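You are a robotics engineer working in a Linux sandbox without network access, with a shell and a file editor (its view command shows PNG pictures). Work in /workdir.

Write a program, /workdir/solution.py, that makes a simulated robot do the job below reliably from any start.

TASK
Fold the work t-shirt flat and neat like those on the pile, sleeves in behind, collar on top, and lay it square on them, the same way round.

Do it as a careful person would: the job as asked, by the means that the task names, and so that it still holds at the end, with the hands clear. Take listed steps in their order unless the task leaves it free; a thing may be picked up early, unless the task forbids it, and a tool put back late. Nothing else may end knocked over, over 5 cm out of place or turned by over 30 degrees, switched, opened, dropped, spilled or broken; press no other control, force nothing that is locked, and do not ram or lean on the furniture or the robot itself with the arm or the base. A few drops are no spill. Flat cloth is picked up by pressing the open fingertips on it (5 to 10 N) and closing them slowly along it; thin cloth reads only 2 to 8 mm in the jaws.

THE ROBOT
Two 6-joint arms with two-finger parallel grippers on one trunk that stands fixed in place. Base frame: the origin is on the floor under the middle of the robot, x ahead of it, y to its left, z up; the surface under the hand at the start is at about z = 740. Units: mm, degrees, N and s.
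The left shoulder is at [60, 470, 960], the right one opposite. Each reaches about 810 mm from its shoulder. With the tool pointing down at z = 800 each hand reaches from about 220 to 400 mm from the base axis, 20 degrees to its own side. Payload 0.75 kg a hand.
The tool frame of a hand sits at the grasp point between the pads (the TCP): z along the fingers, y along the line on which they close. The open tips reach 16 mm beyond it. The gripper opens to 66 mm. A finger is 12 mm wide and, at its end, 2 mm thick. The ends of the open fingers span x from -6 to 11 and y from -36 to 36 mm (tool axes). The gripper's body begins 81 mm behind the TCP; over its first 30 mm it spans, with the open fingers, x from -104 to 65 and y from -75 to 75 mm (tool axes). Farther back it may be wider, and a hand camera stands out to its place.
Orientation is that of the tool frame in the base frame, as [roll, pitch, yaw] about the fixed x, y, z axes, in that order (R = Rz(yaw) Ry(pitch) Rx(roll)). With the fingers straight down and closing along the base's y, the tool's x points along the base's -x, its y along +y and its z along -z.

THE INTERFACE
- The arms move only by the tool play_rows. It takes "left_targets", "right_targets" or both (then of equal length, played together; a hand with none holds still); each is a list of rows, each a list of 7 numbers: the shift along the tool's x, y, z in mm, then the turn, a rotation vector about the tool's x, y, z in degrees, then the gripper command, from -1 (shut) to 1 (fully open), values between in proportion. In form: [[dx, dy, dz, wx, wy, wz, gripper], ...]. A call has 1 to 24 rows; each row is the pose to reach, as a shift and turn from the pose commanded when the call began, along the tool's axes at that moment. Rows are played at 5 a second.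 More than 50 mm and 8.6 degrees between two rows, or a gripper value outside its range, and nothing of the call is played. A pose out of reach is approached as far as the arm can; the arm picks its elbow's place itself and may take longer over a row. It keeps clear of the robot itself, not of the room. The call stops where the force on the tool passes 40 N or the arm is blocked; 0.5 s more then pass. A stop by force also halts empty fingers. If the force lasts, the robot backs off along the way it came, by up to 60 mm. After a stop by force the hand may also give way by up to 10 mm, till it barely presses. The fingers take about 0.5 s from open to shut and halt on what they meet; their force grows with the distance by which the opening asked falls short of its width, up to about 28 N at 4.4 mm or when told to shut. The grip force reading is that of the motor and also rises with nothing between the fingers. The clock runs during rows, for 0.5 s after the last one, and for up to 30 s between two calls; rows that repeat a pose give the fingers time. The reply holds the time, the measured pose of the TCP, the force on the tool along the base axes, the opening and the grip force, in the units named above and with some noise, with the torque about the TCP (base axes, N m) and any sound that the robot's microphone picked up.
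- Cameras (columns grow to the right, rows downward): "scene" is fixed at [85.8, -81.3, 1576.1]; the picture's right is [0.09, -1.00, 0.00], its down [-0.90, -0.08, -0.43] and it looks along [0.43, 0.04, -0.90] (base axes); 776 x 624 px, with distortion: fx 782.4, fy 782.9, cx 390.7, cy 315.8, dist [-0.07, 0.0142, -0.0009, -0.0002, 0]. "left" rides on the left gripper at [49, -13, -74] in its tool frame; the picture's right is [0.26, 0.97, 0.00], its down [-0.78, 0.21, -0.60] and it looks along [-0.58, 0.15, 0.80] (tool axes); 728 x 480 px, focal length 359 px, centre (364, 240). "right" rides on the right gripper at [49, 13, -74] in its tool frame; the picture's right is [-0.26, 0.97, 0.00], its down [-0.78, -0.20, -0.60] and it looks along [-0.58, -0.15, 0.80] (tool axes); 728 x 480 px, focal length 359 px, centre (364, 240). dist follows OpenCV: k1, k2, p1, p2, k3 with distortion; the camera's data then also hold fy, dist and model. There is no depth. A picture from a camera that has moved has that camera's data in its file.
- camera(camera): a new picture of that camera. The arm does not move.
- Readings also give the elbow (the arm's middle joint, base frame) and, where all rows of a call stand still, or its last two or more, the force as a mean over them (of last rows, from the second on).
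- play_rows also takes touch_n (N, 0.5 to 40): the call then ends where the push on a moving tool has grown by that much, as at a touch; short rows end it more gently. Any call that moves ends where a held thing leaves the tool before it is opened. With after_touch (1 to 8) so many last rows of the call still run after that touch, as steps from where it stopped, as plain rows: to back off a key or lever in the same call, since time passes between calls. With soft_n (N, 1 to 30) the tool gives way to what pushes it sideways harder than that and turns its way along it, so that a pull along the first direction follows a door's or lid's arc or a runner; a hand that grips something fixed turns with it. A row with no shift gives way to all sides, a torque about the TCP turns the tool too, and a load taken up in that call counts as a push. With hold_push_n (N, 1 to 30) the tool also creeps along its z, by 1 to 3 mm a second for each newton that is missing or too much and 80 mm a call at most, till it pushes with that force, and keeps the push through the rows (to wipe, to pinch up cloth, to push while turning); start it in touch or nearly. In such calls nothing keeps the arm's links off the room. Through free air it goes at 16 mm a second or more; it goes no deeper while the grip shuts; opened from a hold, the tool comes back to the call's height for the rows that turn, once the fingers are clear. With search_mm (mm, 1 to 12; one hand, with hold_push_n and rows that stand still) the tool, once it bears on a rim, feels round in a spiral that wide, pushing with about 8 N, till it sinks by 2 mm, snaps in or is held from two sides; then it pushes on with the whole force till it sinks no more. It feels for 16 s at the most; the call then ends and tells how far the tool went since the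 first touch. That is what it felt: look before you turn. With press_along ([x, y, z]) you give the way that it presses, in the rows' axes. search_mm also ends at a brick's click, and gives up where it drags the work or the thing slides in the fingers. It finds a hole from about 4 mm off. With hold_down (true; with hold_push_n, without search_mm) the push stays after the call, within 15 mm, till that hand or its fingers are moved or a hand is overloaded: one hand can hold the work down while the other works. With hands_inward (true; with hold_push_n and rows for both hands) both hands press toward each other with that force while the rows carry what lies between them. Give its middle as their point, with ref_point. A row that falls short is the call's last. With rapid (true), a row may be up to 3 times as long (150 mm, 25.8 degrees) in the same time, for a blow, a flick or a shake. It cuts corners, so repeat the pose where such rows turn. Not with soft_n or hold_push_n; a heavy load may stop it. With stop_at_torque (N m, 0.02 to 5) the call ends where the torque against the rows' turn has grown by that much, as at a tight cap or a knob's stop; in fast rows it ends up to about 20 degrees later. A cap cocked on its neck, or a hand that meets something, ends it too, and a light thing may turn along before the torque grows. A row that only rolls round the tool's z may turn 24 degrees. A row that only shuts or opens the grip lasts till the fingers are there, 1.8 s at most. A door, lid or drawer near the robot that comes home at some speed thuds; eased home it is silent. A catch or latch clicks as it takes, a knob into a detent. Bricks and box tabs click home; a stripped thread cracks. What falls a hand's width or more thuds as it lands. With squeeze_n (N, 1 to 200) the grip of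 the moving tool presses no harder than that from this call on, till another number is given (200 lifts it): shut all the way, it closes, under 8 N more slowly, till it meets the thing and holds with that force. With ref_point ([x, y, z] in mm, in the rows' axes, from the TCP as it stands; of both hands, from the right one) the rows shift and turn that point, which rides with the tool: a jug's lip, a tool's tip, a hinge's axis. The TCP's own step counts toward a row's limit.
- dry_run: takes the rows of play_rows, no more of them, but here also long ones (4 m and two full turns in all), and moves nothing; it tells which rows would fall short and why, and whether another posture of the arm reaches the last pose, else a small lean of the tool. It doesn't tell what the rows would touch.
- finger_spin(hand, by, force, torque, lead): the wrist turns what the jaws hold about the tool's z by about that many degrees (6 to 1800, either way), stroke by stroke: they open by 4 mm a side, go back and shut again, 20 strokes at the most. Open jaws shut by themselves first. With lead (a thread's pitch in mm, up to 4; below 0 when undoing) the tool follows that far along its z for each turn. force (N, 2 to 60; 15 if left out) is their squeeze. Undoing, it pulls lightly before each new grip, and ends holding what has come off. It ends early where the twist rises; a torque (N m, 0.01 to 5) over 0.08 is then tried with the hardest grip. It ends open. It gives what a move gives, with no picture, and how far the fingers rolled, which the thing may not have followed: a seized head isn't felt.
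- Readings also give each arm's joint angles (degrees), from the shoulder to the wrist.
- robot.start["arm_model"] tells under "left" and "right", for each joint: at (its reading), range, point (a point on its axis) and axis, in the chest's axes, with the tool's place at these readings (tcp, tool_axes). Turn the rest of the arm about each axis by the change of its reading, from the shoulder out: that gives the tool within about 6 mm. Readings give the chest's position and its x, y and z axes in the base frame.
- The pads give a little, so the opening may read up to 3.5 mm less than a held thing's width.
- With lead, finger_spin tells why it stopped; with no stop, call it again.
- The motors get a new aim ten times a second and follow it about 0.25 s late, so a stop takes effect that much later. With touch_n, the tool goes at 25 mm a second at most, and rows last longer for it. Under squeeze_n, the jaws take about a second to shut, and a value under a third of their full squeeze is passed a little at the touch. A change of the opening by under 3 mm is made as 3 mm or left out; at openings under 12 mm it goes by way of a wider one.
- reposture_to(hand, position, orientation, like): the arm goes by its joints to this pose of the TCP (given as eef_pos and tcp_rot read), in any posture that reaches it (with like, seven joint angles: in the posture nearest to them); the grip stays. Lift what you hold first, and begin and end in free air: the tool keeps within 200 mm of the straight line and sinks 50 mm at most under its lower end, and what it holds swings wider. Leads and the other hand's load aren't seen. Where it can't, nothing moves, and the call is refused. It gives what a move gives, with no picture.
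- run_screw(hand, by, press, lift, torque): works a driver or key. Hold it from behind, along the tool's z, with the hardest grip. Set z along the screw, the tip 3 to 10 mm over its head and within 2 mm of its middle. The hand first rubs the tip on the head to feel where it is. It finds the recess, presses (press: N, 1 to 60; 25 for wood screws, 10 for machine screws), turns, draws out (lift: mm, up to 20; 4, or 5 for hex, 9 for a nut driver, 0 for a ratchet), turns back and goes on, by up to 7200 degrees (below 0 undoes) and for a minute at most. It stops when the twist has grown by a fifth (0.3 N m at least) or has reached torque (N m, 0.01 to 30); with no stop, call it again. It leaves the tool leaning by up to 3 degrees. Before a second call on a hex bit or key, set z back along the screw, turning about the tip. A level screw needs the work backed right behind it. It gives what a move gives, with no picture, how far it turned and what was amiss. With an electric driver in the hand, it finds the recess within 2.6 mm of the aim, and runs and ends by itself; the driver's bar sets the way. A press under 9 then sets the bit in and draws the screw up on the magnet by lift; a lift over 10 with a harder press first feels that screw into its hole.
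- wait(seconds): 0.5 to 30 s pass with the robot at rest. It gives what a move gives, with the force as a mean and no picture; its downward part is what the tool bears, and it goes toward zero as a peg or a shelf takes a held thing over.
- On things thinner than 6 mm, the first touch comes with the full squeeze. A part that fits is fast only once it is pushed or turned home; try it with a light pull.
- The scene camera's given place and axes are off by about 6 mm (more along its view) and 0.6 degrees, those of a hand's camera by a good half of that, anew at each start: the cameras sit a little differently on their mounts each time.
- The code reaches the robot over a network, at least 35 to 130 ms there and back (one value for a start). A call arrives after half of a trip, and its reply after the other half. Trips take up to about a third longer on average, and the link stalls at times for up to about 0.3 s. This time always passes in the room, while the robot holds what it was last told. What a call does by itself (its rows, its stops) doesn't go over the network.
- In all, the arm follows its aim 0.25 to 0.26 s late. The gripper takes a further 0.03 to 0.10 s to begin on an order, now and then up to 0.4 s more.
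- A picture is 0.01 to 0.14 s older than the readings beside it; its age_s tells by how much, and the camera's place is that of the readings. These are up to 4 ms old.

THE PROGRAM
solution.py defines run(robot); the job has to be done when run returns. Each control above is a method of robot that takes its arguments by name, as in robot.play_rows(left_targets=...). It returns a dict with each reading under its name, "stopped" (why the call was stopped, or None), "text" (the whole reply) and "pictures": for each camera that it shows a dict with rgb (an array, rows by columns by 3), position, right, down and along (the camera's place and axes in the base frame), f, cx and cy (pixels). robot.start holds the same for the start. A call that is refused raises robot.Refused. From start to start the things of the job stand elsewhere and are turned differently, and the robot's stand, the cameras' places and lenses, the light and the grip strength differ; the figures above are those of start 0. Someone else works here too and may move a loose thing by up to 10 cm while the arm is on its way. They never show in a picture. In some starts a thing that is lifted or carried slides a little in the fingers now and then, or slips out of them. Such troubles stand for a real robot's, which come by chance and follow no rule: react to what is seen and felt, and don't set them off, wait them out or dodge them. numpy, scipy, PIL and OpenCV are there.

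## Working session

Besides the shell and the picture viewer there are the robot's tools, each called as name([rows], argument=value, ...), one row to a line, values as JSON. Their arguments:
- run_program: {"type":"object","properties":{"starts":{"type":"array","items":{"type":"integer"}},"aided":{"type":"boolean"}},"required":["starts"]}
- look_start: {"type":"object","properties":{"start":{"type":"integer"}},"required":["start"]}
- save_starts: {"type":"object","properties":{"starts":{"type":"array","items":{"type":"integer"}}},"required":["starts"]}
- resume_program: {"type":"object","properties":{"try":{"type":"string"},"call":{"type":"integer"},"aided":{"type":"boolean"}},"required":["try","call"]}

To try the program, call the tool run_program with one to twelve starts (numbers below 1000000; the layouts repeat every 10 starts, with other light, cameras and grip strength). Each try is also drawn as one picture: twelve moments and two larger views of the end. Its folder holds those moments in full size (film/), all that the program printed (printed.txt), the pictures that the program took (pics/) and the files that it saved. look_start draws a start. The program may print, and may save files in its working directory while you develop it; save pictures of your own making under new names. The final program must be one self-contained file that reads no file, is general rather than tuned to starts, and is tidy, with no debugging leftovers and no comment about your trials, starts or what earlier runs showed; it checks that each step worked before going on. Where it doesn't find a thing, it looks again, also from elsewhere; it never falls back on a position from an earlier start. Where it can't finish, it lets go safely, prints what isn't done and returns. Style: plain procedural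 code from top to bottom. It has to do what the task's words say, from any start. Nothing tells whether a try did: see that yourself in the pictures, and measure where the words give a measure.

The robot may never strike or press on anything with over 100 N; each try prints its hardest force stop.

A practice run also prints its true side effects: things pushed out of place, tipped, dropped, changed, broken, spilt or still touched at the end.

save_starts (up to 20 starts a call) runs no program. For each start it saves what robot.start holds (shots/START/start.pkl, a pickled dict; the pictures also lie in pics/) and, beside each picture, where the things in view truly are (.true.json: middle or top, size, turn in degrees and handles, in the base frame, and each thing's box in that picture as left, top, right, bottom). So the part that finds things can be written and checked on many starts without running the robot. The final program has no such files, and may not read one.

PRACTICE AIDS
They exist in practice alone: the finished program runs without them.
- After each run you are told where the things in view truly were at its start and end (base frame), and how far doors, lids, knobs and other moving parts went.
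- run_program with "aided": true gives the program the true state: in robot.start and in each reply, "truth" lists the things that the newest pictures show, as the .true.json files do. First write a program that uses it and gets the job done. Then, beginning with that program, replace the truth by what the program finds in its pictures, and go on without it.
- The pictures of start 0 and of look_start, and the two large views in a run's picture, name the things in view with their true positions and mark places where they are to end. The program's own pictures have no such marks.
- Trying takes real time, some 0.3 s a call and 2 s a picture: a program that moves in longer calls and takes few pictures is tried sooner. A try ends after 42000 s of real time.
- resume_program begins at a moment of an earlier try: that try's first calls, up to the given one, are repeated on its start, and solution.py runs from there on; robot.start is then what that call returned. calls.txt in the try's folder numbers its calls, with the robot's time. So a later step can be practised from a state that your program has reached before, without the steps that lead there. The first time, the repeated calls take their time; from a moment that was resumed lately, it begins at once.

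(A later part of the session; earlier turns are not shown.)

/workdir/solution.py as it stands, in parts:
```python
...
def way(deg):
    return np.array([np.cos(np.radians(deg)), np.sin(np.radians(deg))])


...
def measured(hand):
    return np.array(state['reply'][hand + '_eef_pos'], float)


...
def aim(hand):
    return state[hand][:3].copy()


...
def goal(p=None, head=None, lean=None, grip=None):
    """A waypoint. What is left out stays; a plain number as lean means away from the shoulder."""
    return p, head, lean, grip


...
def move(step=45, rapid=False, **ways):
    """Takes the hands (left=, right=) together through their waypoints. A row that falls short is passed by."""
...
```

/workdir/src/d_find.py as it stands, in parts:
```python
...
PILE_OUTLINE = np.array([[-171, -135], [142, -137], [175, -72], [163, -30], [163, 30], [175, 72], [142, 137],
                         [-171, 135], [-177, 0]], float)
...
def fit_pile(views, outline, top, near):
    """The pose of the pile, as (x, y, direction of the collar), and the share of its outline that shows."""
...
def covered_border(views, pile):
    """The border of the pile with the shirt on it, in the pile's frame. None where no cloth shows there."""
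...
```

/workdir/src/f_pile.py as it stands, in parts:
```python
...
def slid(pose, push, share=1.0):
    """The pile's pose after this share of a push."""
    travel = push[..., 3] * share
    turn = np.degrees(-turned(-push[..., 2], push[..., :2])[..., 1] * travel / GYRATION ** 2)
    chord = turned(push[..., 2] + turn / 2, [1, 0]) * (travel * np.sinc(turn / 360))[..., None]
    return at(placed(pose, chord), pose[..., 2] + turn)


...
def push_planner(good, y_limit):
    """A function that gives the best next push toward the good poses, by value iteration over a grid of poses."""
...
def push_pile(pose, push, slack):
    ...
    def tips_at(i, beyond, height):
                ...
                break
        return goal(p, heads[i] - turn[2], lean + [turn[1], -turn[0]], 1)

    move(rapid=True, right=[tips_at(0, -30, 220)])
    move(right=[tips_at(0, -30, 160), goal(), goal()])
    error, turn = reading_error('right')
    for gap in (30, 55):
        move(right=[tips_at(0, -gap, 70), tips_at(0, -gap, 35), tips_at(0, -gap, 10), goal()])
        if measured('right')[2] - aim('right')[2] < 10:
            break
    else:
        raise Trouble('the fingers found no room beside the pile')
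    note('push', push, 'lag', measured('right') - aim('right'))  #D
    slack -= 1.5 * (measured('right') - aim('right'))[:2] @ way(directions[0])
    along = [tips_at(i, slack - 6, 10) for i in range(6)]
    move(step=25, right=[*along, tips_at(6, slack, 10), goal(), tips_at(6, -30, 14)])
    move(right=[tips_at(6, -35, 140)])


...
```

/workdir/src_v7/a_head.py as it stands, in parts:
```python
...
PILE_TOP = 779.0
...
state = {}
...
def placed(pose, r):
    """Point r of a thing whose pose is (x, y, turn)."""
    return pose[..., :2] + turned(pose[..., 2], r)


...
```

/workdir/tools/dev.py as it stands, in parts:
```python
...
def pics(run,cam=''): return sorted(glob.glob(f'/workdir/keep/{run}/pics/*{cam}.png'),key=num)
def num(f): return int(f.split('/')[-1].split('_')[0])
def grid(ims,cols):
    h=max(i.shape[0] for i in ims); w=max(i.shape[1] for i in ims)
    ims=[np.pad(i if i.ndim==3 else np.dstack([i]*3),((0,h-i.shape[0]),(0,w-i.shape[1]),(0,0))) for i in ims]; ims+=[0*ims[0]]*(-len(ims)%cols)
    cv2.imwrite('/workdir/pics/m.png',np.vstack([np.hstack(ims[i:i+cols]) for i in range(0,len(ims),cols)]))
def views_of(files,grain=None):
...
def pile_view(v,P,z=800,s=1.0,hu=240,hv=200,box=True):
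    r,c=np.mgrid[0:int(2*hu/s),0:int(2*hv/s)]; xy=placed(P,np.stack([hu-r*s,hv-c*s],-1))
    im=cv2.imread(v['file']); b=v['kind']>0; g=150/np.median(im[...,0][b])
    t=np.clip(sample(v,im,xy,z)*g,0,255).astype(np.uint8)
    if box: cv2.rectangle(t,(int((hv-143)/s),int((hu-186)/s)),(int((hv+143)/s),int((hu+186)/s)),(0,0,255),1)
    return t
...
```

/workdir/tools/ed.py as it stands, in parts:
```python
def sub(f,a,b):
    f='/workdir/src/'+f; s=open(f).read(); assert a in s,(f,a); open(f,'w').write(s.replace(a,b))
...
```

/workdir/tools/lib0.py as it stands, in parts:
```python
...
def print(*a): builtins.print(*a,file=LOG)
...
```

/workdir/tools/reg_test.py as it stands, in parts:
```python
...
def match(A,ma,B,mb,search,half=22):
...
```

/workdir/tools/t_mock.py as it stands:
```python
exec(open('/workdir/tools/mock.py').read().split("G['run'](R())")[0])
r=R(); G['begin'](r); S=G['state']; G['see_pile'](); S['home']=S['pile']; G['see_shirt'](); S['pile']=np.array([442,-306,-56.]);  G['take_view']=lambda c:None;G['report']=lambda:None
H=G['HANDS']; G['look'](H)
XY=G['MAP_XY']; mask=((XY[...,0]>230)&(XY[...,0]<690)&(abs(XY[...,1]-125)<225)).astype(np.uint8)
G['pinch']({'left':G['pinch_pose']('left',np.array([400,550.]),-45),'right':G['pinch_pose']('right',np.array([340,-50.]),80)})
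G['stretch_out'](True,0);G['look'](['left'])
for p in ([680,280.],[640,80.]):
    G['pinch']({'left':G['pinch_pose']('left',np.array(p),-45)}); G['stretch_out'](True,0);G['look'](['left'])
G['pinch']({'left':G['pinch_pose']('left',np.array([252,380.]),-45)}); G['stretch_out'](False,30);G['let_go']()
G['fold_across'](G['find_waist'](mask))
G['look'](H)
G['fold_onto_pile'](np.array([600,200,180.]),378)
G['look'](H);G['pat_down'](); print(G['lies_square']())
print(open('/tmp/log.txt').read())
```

View /workdir/pics/m1.png

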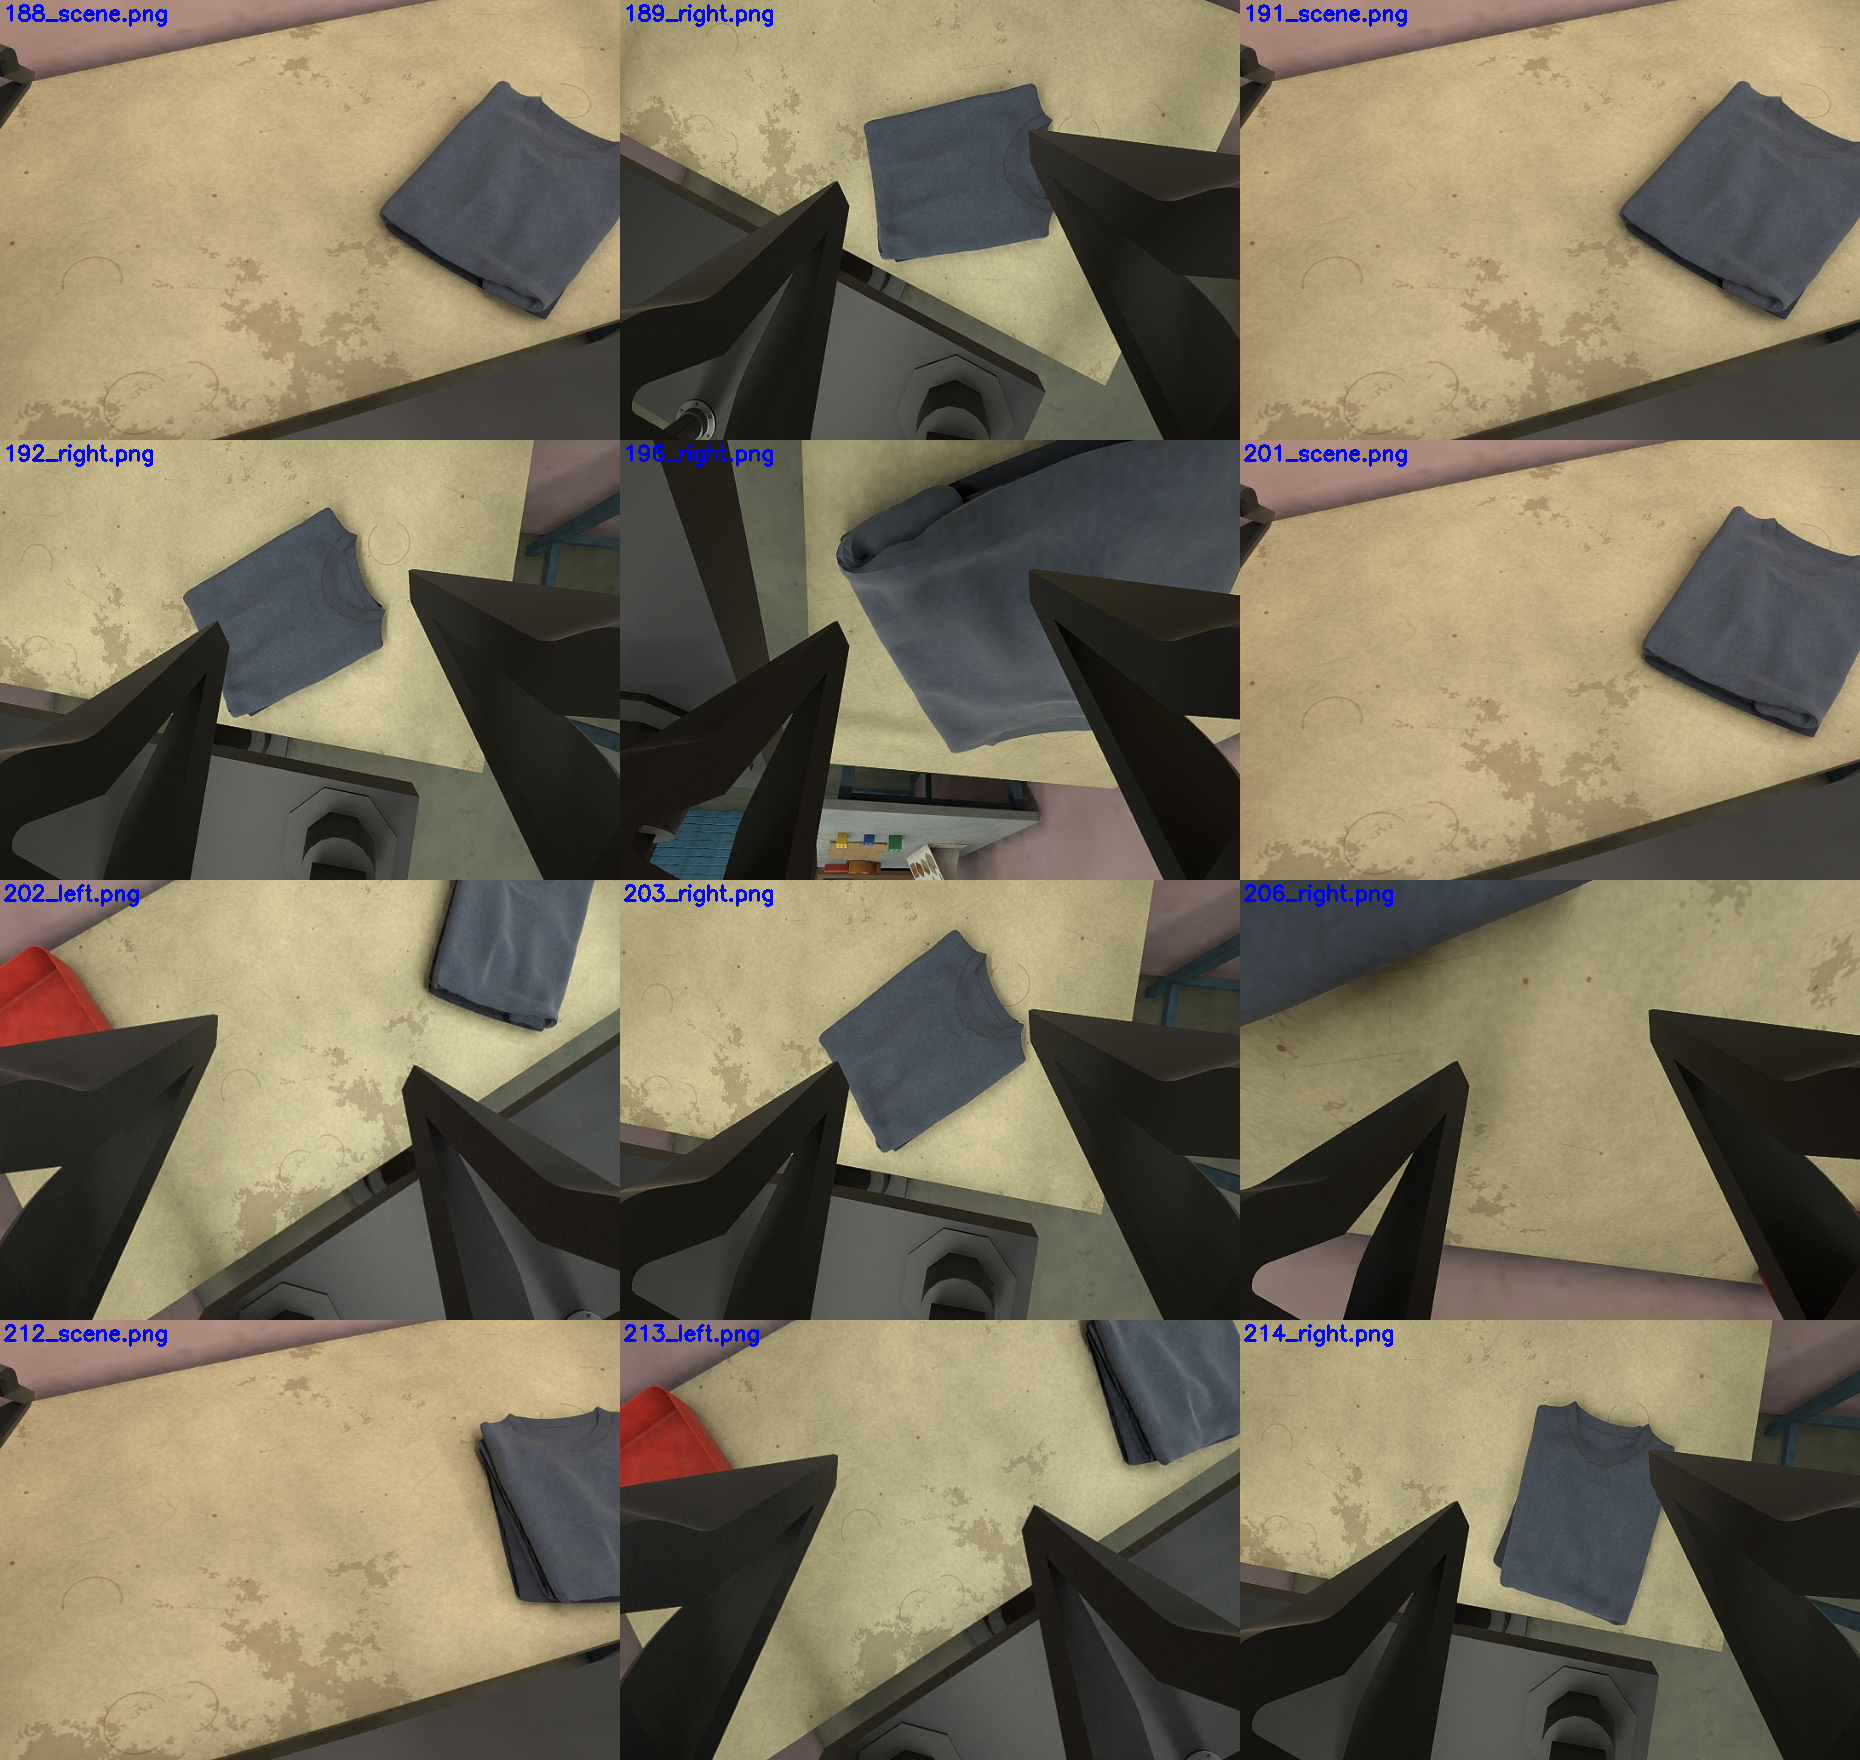

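View /workdir/pics/m.png

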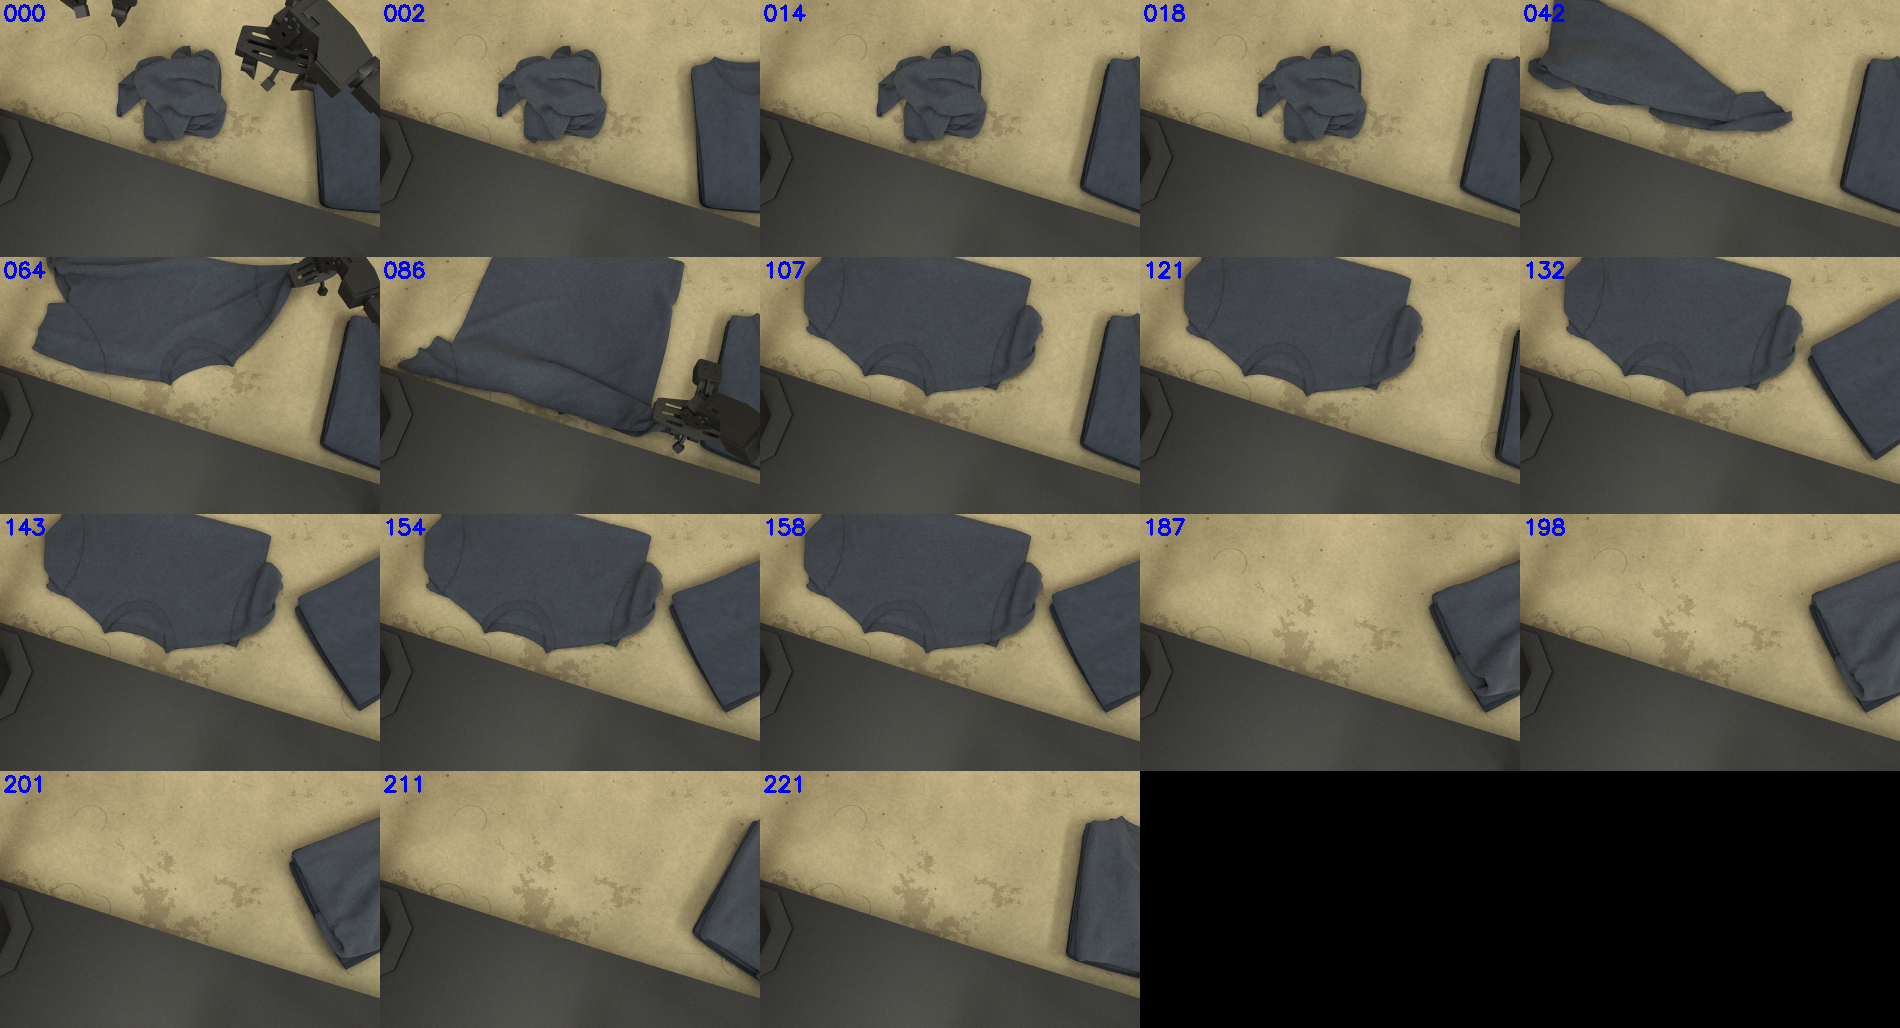

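```bash
cd /workdir; grep -A3 "push \[" runs/057_start99/log.txt | head -20; cat > /tmp/z.py <<'E'
import re,glob,numpy as np
R=[]
for f in sorted(glob.glob('/workdir/runs/05[6-8]*/log.txt')):
    L=open(f).read().split('\n'); o=[]
    for i,l in enumerate(L):
        m=re.match(r'\s*push \[(.*?)\] lag \[(.*?)\]',l)
        if m:
            e=re.search(r'r \[(.*?)\] err \[(.*?)\] F \[(.*?)\]',L[i+1]); b=re.search(r'r \[(.*?)\] err \[(.*?)\] F \[(.*?)\]',L[i-1])
            if e and b:
                p=np.array(e[1].split(),float); q=np.array(b[1].split(),float)
                R.append([float(m[1].split()[2]),float(m[2].split()[2]),float(e[2].split()[2]),np.hypot(q[0]-60,q[1]+470),np.hypot(p[0]-60,p[1]+470),float(b[3].split()[2]),float(e[3].split()[2])])
R=np.array(R); np.set_printoptions(suppress=True,precision=1)
for s in (0,90,180,-90):
    r=R[R[:,0]==s]
    if len(r): print(s,len(r),'z lag start',np.percentile(r[:,1],[0,10,50,90,100]),'end',np.percentile(r[:,2],[0,10,50,90,100]),'F',np.percentile(r[:,5],[0,50,100]),np.percentile(r[:,6],[0,50,100]))
E
python3 /tmp/z.py; cat src/e_hands.py; cat > /tmp/p.py <<'E'
exec(open('/workdir/tools/dev.py').read())
run='061_start139'
F=pics(run); N={num(f):f for f in F if num(f)}; cam=lambda n:N.get(n,'_x.png')[:-4].split('_')[-1]
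V=views_of([N[n] for n in N if n<=4]); H,s=fit_pile(V,PILE_OUTLINE,PILE_TOP,None); state['home']=H
views_of([N[n] for n in N if n<=4]+[N[n] for n in N if cam(n)=='scene' and n<=188])
P=np.array([452.,-306,-56]); B=covered_border(views_of([N[189],N[192]],state['grain']),P)
state['shape']=cv2.approxPolyDP(B.astype(np.float32),3,True)[:,0].astype(float),792; state['pile']=P; b=push_planner(back_home,150)
for n in (201,212):
    q=b(P,[]); e=slid(P,q); V=views_of([N[n+i] for i in range(3)],state['grain']); print(P,q,e,placed(P,q[:2]),placed(e,q[:2])); P=fit_pile(V,*state['shape'],e)[0]
print(P); grid([pile_view(v,P,z,s=.8) for z in (760,792) for v in V],3)
E
python3 /tmp/p.py
```

```text
push [-122.8 -143.    90.    70. ] lag [ 3.5  3.5 -1.4]
 #91 t171.5 r [ 266 -416  770   51   -1   -6] err [ 2  7 -1] F [ 2  2 -3] w 65.9 0.0
 #92 t172.8 r [ 259 -423  895   51   11    7] err [-1  4 -5] F [ 1  2 -1] w 65.9 0.0
pile expected [ 484.3 -373.4  -42.5] slack 0
--
push [186.  -68.6 180.   95. ] lag [-2.8  3.1 -9.6]
 #101 t190.1 r [ 439 -542  769  112   -5   11] err [-3  9 -4] F [-4  0  1] w 65.9 0.1
 #102 t191.4 r [ 441 -547  895  112   -5   11] err [ -3   8 -13] F [-1  0 -3] w 65.9 0.1
pile expected [ 428.6 -322.2  -69.3] slack 0
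--
push [  55.8 -143.    90.    35. ] lag [-1.5  3.9  0.2]
 #111 t205.9 r [ 319 -438  765   34   17    3] err [-8  4  2] F [-2  0  2] w 65.9 0.0
STOP None ["right hand out of reach, approached as far as the arm can: row 4 (row 4: the arm can't take that pose from this posture; short by 9.0 mm and 3.0 degrees)"]
 #112 t206.8 r [ 334 -437  765   36   17    4] err [-25   3   1] F [-4 -2  3] w 65.9 0.1
--
push [-186.   -42.9    0.    70. ] lag [6.7 1.  1.5]
 #174 t323.8 r [ 303 -219  770  -39   10   -5] err [ 4 -1 -4] F [ 3  4 -3] w 65.7 0.1
 #175 t325.1 r [ 298 -213  895  -39   17  -12] err [ 3 -6 -8] F [ 0 -1 -3] w 65.7 0.1
pile expected [ 497.3 -356.   -43.9] slack 0
--
0 26 z lag start [1.5 2.9 4.3 7.2 7.8] end [-6.  -4.  -1.5  3.   5. ] F [0. 2. 3.] [-4. -1.  2.]
90 51 z lag start [-5.5 -2.  -0.1  2.1  4.2] end [-9. -4. -1.  0.  2.] F [1. 2. 3.] [-4. -2. 12.]
180 34 z lag start [-9.6 -3.8 -0.8  2.4  5.9] end [-12.   -9.8  -3.   -0.3   1. ] F [0. 2. 4.] [-1.  2.  2.]
-90 46 z lag start [-6.7  0.5  4.5  6.   7.9] end [-3.  -1.5  2.   3.   4. ] F [1. 2. 3.] [-4.  2.  8.]


# ---------------------------------------------------------------- looking and pinching

# From here a hand, rolled right round, looks down on the table and leaves the scene camera's view free.
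LOOKOUT = {'left': (np.array([380.0, 260, 1320]), 168, 40), 'right': (np.array([400.0, -420, 1330]), -168, 38)}
CAMERA = {'left': np.array([49, -13, -74]), 'right': np.array([49, 13, -74])}


def look(hands, aside=(0, 0, 0)):
    """Views of the table from the scene camera and from these empty hands."""
    move(rapid=True, **{hand: [goal(p + aside, azimuth(hand, p + aside) + roll, lean, 1), goal(), goal()]
                        for hand, (p, roll, lean) in LOOKOUT.items() if hand in hands})
    return [view for view in map(take_view, ('scene', *hands)) if view]


def reading_error(hand):
    """How far the fingertips are shifted and turned from where they are read, as the hand's camera tells.
    The hand rises where the camera sees too little of the table."""
    for _ in range(3):
        if take_view(hand):
            break
        note('no registration', hand)  #D
        move(**{hand: [goal(aim(hand) + [0, 0, 80]), goal(), goal()]})
    turn, shift = np.split(state['change'][hand], 2)
    to_tips = tool_axes(state[hand][3], state[hand][4:6]) @ ([0, 0, TIP] - CAMERA[hand])
    error = (shift + Rotation.from_rotvec(turn, degrees=True).apply(to_tips) - to_tips) * [1, 1, 0]
    note('reading error', hand, error, turn)  #D
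    return error, turn


def pinch_pose(hand, xy, heading, level=TABLE, slant=0):
    """The pose nearest to this heading and slant in which both fingertips get to the place, or None."""
    beside_pile = level < PILE_TOP and (np.abs(relative(state['pile'], xy)) < PILE_HALF + 32).all()
    if beside_pile or lookup(state['room'], xy) < 48:
        return None
    out = azimuth(hand, xy)
    for cost in range(0, 100, 3):
        for swing in range(-cost, cost + 1, 3):
            for tilt in {slant + cost - abs(swing), slant - cost + abs(swing)}:
                head = out + wrap(heading + swing - out)
                lean = tilt * way(head)
                p = at(xy, level) - TIP * pointing(lean)
                if abs(tilt) <= 42 and abs(head - out) < 165 and reaches(hand, p + at(8 * way(out), 0), lean) \
                        and reaches(hand, p + [0, 0, 50], lean) and clears(p, head, lean):
                    return p, head, lean
    return None


def pinch(poses, opening=1, lift=45):
    """Presses the open fingertips on the cloth at the given poses, closes them and lifts a little."""
    move(rapid=True, **{hand: [goal(p + [0, 0, 200], head, lean, opening)] for hand, (p, head, lean) in poses.items()})
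    move(**{hand: [goal(p + [0, 0, 150], lean=lean), goal(), goal()] for hand, (p, _, lean) in poses.items()})
    places, ways = {}, {}
    for hand, (p, head, lean) in poses.items():
        error, turn = reading_error(hand)
        places[hand] = p - error
        ways[hand] = [goal(places[hand] + [0, 0, rise], head - turn[2], lean + [turn[1], -turn[0]])
                      for rise in (70, 35, 35)]
    move(**ways)
    free = {hand: upward_force(hand) for hand in poses}
    with suppress(Trouble):
        move(**{hand: [goal(p + aim(hand) - measured(hand) + [0, 0, rise]) for rise in (22, 12, 6, 2)]
                for hand, p in places.items()})
    press(free)
    for hand in poses:  #D
        note('pinch', hand, 'miss', measured(hand) - places[hand])  #D
    shut(poses)
    shift(poses, [0, 0, lift])
    check_hold(poses)
[ 452. -306.  -56.] [-186.   -42.9    0.    50. ] [ 482.8 -345.3  -47.7] [ 312.4 -175.8] [ 326.  -236.5]
[ 481.3 -340.8  -48.2] [-122.8  143.   -90.    95. ] [ 441.1 -424.2   -3.3] [ 506.1 -154. ] [ 326.8 -274.4]
[ 438.6 -426.7   -6.5]
```

View /workdir/pics/m.png

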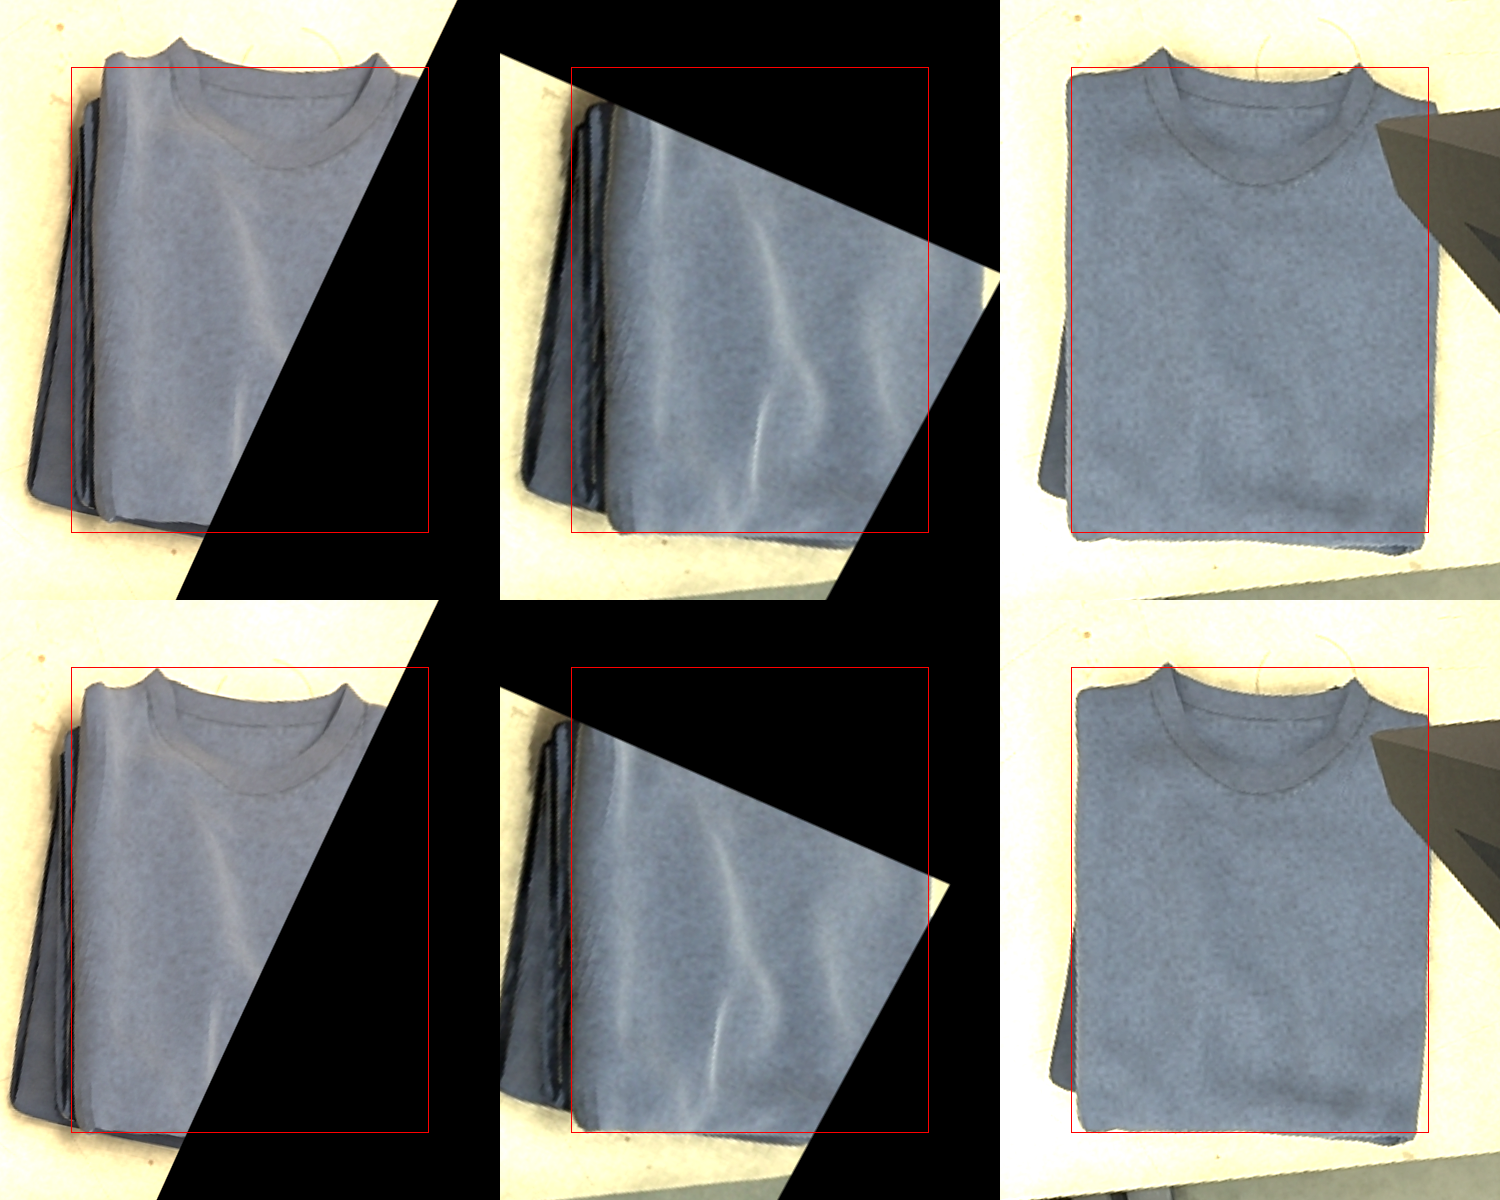

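```bash
cd /workdir; cat > /tmp/e.py <<'E'
exec(open('/workdir/tools/ed.py').read())
sub('f_pile.py','''        if measured('right')[2] - aim('right')[2] < 10:
            break''','''        lag = measured('right') - aim('right')
        if lag[2] < 10:
            break''')
sub('f_pile.py','''    slack -= 1.5 * (measured('right') - aim('right'))[:2] @ way(directions[0])
    along = [tips_at(i, slack - 6, 10) for i in range(6)]
    move(step=25, right=[*along, tips_at(6, slack, 10), goal(), tips_at(6, -30, 14)])''','''    slack -= 1.5 * lag[:2] @ way(directions[0])
    heights = 10 - max(lag[2], 0) * np.linspace(1.1, 0.5, 7)
    along = [tips_at(0, -gap, heights[0]), goal()] + [tips_at(i, slack - 6, heights[i]) for i in range(6)]
    move(step=25, right=[*along, tips_at(6, slack, heights[6]), goal(), tips_at(6, -30, 14)])''')
E
python3 /tmp/e.py; python3 tools/mk.py dev && timeout 500 python3 tools/t_mock.py 050_start49 2>&1 | tail -3; python3 tools/mk.py final; python3 tools/lint.py; awk 'length>120' solution.py; cp solution.py final_062.py; diff final_061.py solution.py; python3 - <<'E'
for r in ('061_start142','061_start134','061_start137'):
    L=[l.split() for l in open(f'/workdir/runs/{r}/calls.txt')]; t=0; o=[]
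    for l in L:
        o.append('|' if l[3]=='camera' else f'{float(l[1])-t:.1f}'); t=float(l[1])
    print(r,' '.join(o).replace('| | |','\n  '))
E
cat src/c_vision.py
```

```text
 #123 t208.1 r [ 430 -350 1300 -150   36   12] err [0 0 0] F [0 0 0] w 66.0 20
 #124 t209.2 r [ 380 -380 1300 -152   37   10] err [0 0 0] F [0 0 0] w 66.0 20

unused run
842c842,843
<         if measured('right')[2] - aim('right')[2] < 10:
---
>         lag = measured('right') - aim('right')
>         if lag[2] < 10:
846,848c847,850
<     slack -= 1.5 * (measured('right') - aim('right'))[:2] @ way(directions[0])
<     along = [tips_at(i, slack - 6, 10) for i in range(6)]
<     move(step=25, right=[*along, tips_at(6, slack, 10), goal(), tips_at(6, -30, 14)])
---
>     slack -= 1.5 * lag[:2] @ way(directions[0])
>     heights = 10 - max(lag[2], 0) * np.linspace(1.1, 0.5, 7)
>     along = [tips_at(0, -gap, heights[0]), goal()] + [tips_at(i, slack - 6, heights[i]) for i in range(6)]
>     move(step=25, right=[*along, tips_at(6, slack, heights[6]), goal(), tips_at(6, -30, 14)])
061_start142 3.0 
   14.2 1.4 | 2.1 3.0 1.7 2.5 
   1.8 
   2.2 | 3.4 1.5 | 1.8 1.5 0.8 0.9 1.6 2.5 0.8 4.9 5.3 1.8 3.5 
   2.3 | 4.9 1.5 | | 1.8 1.4 0.9 2.4 1.4 3.9 4.3 1.8 3.3 | | 2.0 | 4.4 1.5 | 1.8 1.5 0.8 2.5 0.9 4.1 5.5 1.5 1.0 1.9 3.2 | | 2.1 | 2.3 3.9 1.5 | | 1.9 2.1 0.8 2.5 0.8 3.4 3.7 1.9 4.0 
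   2.2 | 14.6 1.5 | 2.1 2.9 1.3 2.3 
   4.3 1.5 | 2.2 4.0 1.3 3.6 
   2.8 1.5 | 2.2 2.9 1.2 2.7 
   4.8 1.5 | 2.2 2.4 1.3 4.7 
   1.8 
   2.3 | 5.2 1.2 | | 2.6 1.7 1.5 | | 1.8 1.4 2.5 0.8 1.1 4.9 2.3 1.7 4.9 3.5 1.9 2.5 | | 6.0 1.4 2.9 4.8 3.5 3.6 2.7 3.3 | | 2.0 | | 15.6 1.5 | 2.2 3.6 1.3 4.1 
   4.3 1.5 | 2.3 2.9 1.2 4.3 
  
061_start134 3.0 
   13.9 1.4 | 2.0 2.8 1.1 2.4 
   1.8 
   2.1 | 3.3 1.4 | 1.7 1.4 0.7 2.4 0.8 5.2 5.1 1.8 3.3 
   2.1 | 4.7 1.4 | | 1.6 1.4 0.7 2.4 1.3 3.2 4.2 1.7 3.2 | | 2.0 | 4.2 1.4 | 1.7 1.3 2.4 1.3 4.1 5.4 1.3 1.0 1.8 3.1 | | 2.0 | 2.3 3.6 1.4 | | 1.7 1.8 1.3 2.4 0.7 3.2 3.7 1.9 4.0 
   2.1 | 15.0 1.3 | 2.0 2.8 1.2 2.3 
   4.0 1.3 | 2.1 3.0 1.1 3.6 
   5.0 1.3 | 2.0 2.4 1.2 4.3 
   1.8 
   2.2 | 5.1 1.2 | | 2.4 1.9 1.3 | | 1.7 1.5 0.7 2.4 0.8 1.0 5.0 2.4 1.5 4.9 3.5 1.8 2.4 | | 6.1 1.4 2.8 4.1 2.8 3.0 2.1 3.4 | | 1.8 | | 15.5 1.4 | 2.1 2.8 1.2 3.7 
   4.1 1.3 | 2.2 3.5 1.2 4.0 
  
061_start137 3.0 
   1.8 
   2.2 | 3.3 1.4 | 1.7 1.3 0.8 2.4 0.8 5.2 5.2 1.8 3.4 
   2.2 | 4.5 1.4 | | 1.7 1.9 0.8 2.4 0.8 3.5 4.4 1.8 3.4 | | 2.0 | 3.7 1.4 | 1.7 1.9 2.4 0.7 4.1 5.4 1.6 0.9 1.8 3.2 | | 1.9 | 2.3 3.8 1.4 | | 1.6 2.0 2.4 1.3 3.2 3.6 1.9 4.0 
   2.2 | 15.4 1.3 | 2.5 2.6 1.4 3.5 
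   3.8 1.4 | 2.5 2.8 1.2 3.6 
   2.7 1.4 | 2.2 2.8 1.1 2.6 
   4.8 1.4 | 2.2 2.6 1.2 4.4 
   1.8 
   2.1 | 5.2 1.2 | | 2.3 2.0 1.4 | | 1.8 1.4 0.7 2.4 0.8 0.9 5.0 2.7 1.6 4.8 3.5 1.9 2.4 | | 5.8 2.1 3.4 4.7 2.9 3.5 2.7 3.3 | | 1.8 | | 15.4 1.3 | 2.1 4.0 1.1 4.2 
   4.3 1.4 | 2.2 2.4 1.3 3.9 
  

# ---------------------------------------------------------------- pictures and the map of the table

CELL = 2.0
MAP_CORNER = np.array([1000.0, 900.0])
MAP_XY = MAP_CORNER - CELL * np.moveaxis(np.mgrid[0:450, 0:900], 0, -1)


def cell_of(xy):
    return (MAP_CORNER - np.asarray(xy, float)) / CELL


def disc(radius):
    return cv2.getStructuringElement(cv2.MORPH_ELLIPSE, (2 * radius + 1, 2 * radius + 1))


def lookup(chart, xy):
    cell = np.clip(np.rint(cell_of(xy)).astype(int), 0, np.array(chart.shape) - 1)
    return chart[cell[..., 0], cell[..., 1]]


def project(view, points):
    d = (points - view['position']) @ view['axes'].T
    x, y = np.moveaxis(d[..., :2] / np.maximum(d[..., 2:], 1), -1, 0)
    k1, k2, p1, p2, k3 = view['dist']
    r2 = np.minimum(x * x + y * y, 3)
    s = 1 + r2 * (k1 + r2 * (k2 + r2 * k3))
    bent = np.stack([x * s + 2 * p1 * x * y + p2 * (r2 + 2 * x * x),
                     y * s + 2 * p2 * x * y + p1 * (r2 + 2 * y * y)], -1)
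    return bent * view['focal'] + view['centre']


def sample(view, image, xy, z):
    """The values of one of a view's images at the points xy of the level z."""
    uv = np.clip(project(view, at(xy, z)), -9, 9999).astype(np.float32)
    return cv2.remap(image, uv[..., 0], uv[..., 1], cv2.INTER_LINEAR)


def corrected(view, change):
    """The view with its camera turned by change[:3] and shifted by change[3:]."""
    turn = Rotation.from_rotvec(change[:3], degrees=True).as_matrix()
    return {**view, 'axes': view['axes'] @ turn.T, 'position': view['position'] + change[3:]}


def read_picture(picture):
    """Camera data, and each pixel's kind: 1 cloth, -1 table, 0 anything else."""
    view = {'position': np.array(picture['position'], float),
            'axes': np.array([picture[k] for k in ('right', 'down', 'along')], float),
            'focal': np.array([picture['f'], picture.get('fy', picture['f'])]),
            'centre': np.array([picture['cx'], picture['cy']]),
            'dist': np.zeros(5) if picture.get('dist') is None else picture['dist']}
    colour = np.log(cv2.GaussianBlur(np.asarray(picture['rgb'], np.float32), (0, 0), 1.0) + 8)
    top = sample(view, colour, MAP_XY[110:380:3, 150:750:3], TABLE).reshape(-1, 3)
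    top = top[top.min(1) > 0]
    colour -= np.median(top[top.sum(1) >= np.percentile(top.sum(1), 75)], 0)
    blue, green = colour[..., 2] - colour[..., 0], colour[..., 1] - colour[..., 0]
    light = colour.mean(2)
    table = (np.abs(blue) < 0.11) & (np.abs(green) < 0.08) & (light > -0.6)
    cloth = cv2.morphologyEx((cv2.GaussianBlur(blue, (0, 0), 1.0) > 0.38).astype(np.uint8), cv2.MORPH_OPEN, disc(2))
    cloth = cv2.dilate(cloth, disc(2)) & (light < -0.45)
    kind = np.where(cloth, 1, np.where((blue < 0.16) & (light > -0.75), -1, 0)).astype(np.float32)
    other = ((green < -0.4) & (blue < 0.2)).astype(np.float32)
    return {**view, 'grey': light, 'table': table, 'kind': kind, 'other': other}


def table_texture(view):
    """The grain of the bare table as seen from above, and where it shows."""
    bare = cv2.morphologyEx(view['table'].astype(np.uint8), cv2.MORPH_CLOSE, np.ones((5, 5)))
    bare = cv2.erode(bare, np.ones((7, 7))).astype(np.float32)
    shown = (sample(view, bare, MAP_XY, TABLE) > 0.99).astype(np.float32)

    def mean(image, size):
        return cv2.GaussianBlur(image * shown, (0, 0), size) / (cv2.GaussianBlur(shown, (0, 0), size) + 1e-3)

    grey = sample(view, view['grey'], MAP_XY, TABLE)
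    grain = (mean(grey, 0.8) - mean(grey, 4)) * shown
    return grain / (np.sqrt(mean(grain ** 2, 6)) + 0.004), shown


def match_texture(view, reference, reach, half=14):
    """Pixels of the view and the points of the table that they show."""
    grain, shown = table_texture(view)
    padded = np.pad(reference, reach + half)
    pairs = []
    for r in range(half, grain.shape[0] - half, half):
        for c in range(half, grain.shape[1] - half, half):
            patch = np.s_[r - half:r + half, c - half:c + half]
            if shown[patch].mean() < 0.8 or reference[r, c] == 0:
                continue
            size = 2 * (reach + half)
            score = cv2.matchTemplate(padded[r:r + size, c:c + size], grain[patch], cv2.TM_CCORR)
            i, j = np.unravel_index(score[1:-1, 1:-1].argmax(), (2 * reach - 1,) * 2)
            peak = np.maximum(score[i:i + 3, j:j + 3] - 0.6 * score[i + 1, j + 1], 0)
            if score[i + 1, j + 1] > 0.22 * 4 * half ** 2:
                shift = np.array([i + peak.sum(1) @ [0, 1, 2] / peak.sum(), j + peak.sum(0) @ [0, 1, 2] / peak.sum()])
                pairs.append([MAP_XY[r, c], MAP_XY[r, c] - CELL * (shift - reach)])
    pairs = np.reshape(pairs, (-1, 2, 2))
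    return project(view, at(pairs[:, 0], TABLE)), at(pairs[:, 1], TABLE)


def register(view, reference, change):
    """The change of a hand camera's pose that lays its picture on the reference, from a first guess; or None."""
    for reach, scale in ((40, 2), (8, 1)):
        pixels, points = match_texture(corrected(view, change), reference, reach)
        if len(points) < 12:
            return None

        def misfit(x):
            return np.r_[(project(corrected(view, x), points) - pixels).ravel(), x[:3] / 8, x[3:] / 12]

        for loss, size in (('soft_l1', 5), ('cauchy', scale)):
            change = least_squares(misfit, change, loss=loss, f_scale=size).x
    good = np.linalg.norm(project(corrected(view, change), points) - pixels, axis=1) < 2.5
    return change if good.sum() >= max(15, len(good) / 2) else None


def take_view(camera):
    """A new picture, or None where a hand's picture cannot be laid on the table's grain."""
    reply = state['robot'].camera(camera=camera)
    trace_picture(camera, reply)  #D
    view = read_picture(reply['pictures'][camera])
    if camera != 'scene':
        guesses = [state['change'][camera]] + [np.array([0, 0, yaw, 0, 0, 0.0]) for yaw in (0, 5, -5)]
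        found = next((c for c in (register(view, state['grain'], g) for g in guesses) if c is not None), None)
        if found is None:
            return None
        state['change'][camera] = found
        view = corrected(view, found)
    state['grain'] = np.where(state['grain'] == 0, table_texture(view)[0], state['grain'])
    return view


def chart_of(views, *levels):
    """The kinds on the map, from the first view that knows; cloth only where it shows at all the levels."""
    chart = np.zeros(MAP_XY.shape[:2], np.float32)
    for view in views:
        kind = np.min([sample(view, view['kind'], MAP_XY, z) for z in levels], axis=0)
        doubt = cv2.dilate(cv2.erode((np.abs(chart) < 0.5).astype(np.uint8), disc(2)), disc(3))
        chart = np.where((doubt > 0) & (np.abs(kind) > np.abs(chart)), kind, chart)
    return chart


def room_chart(views):
    """How far each cell of the map is from the rim of any other thing on the table."""
    other = np.max([sample(view, view['other'], MAP_XY, TABLE + 60) for view in views], axis=0) > 0.5
    other = cv2.morphologyEx(other.astype(np.uint8), cv2.MORPH_OPEN, disc(4))
    return cv2.distanceTransform(1 - other, cv2.DIST_L2, 5) * CELL
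```

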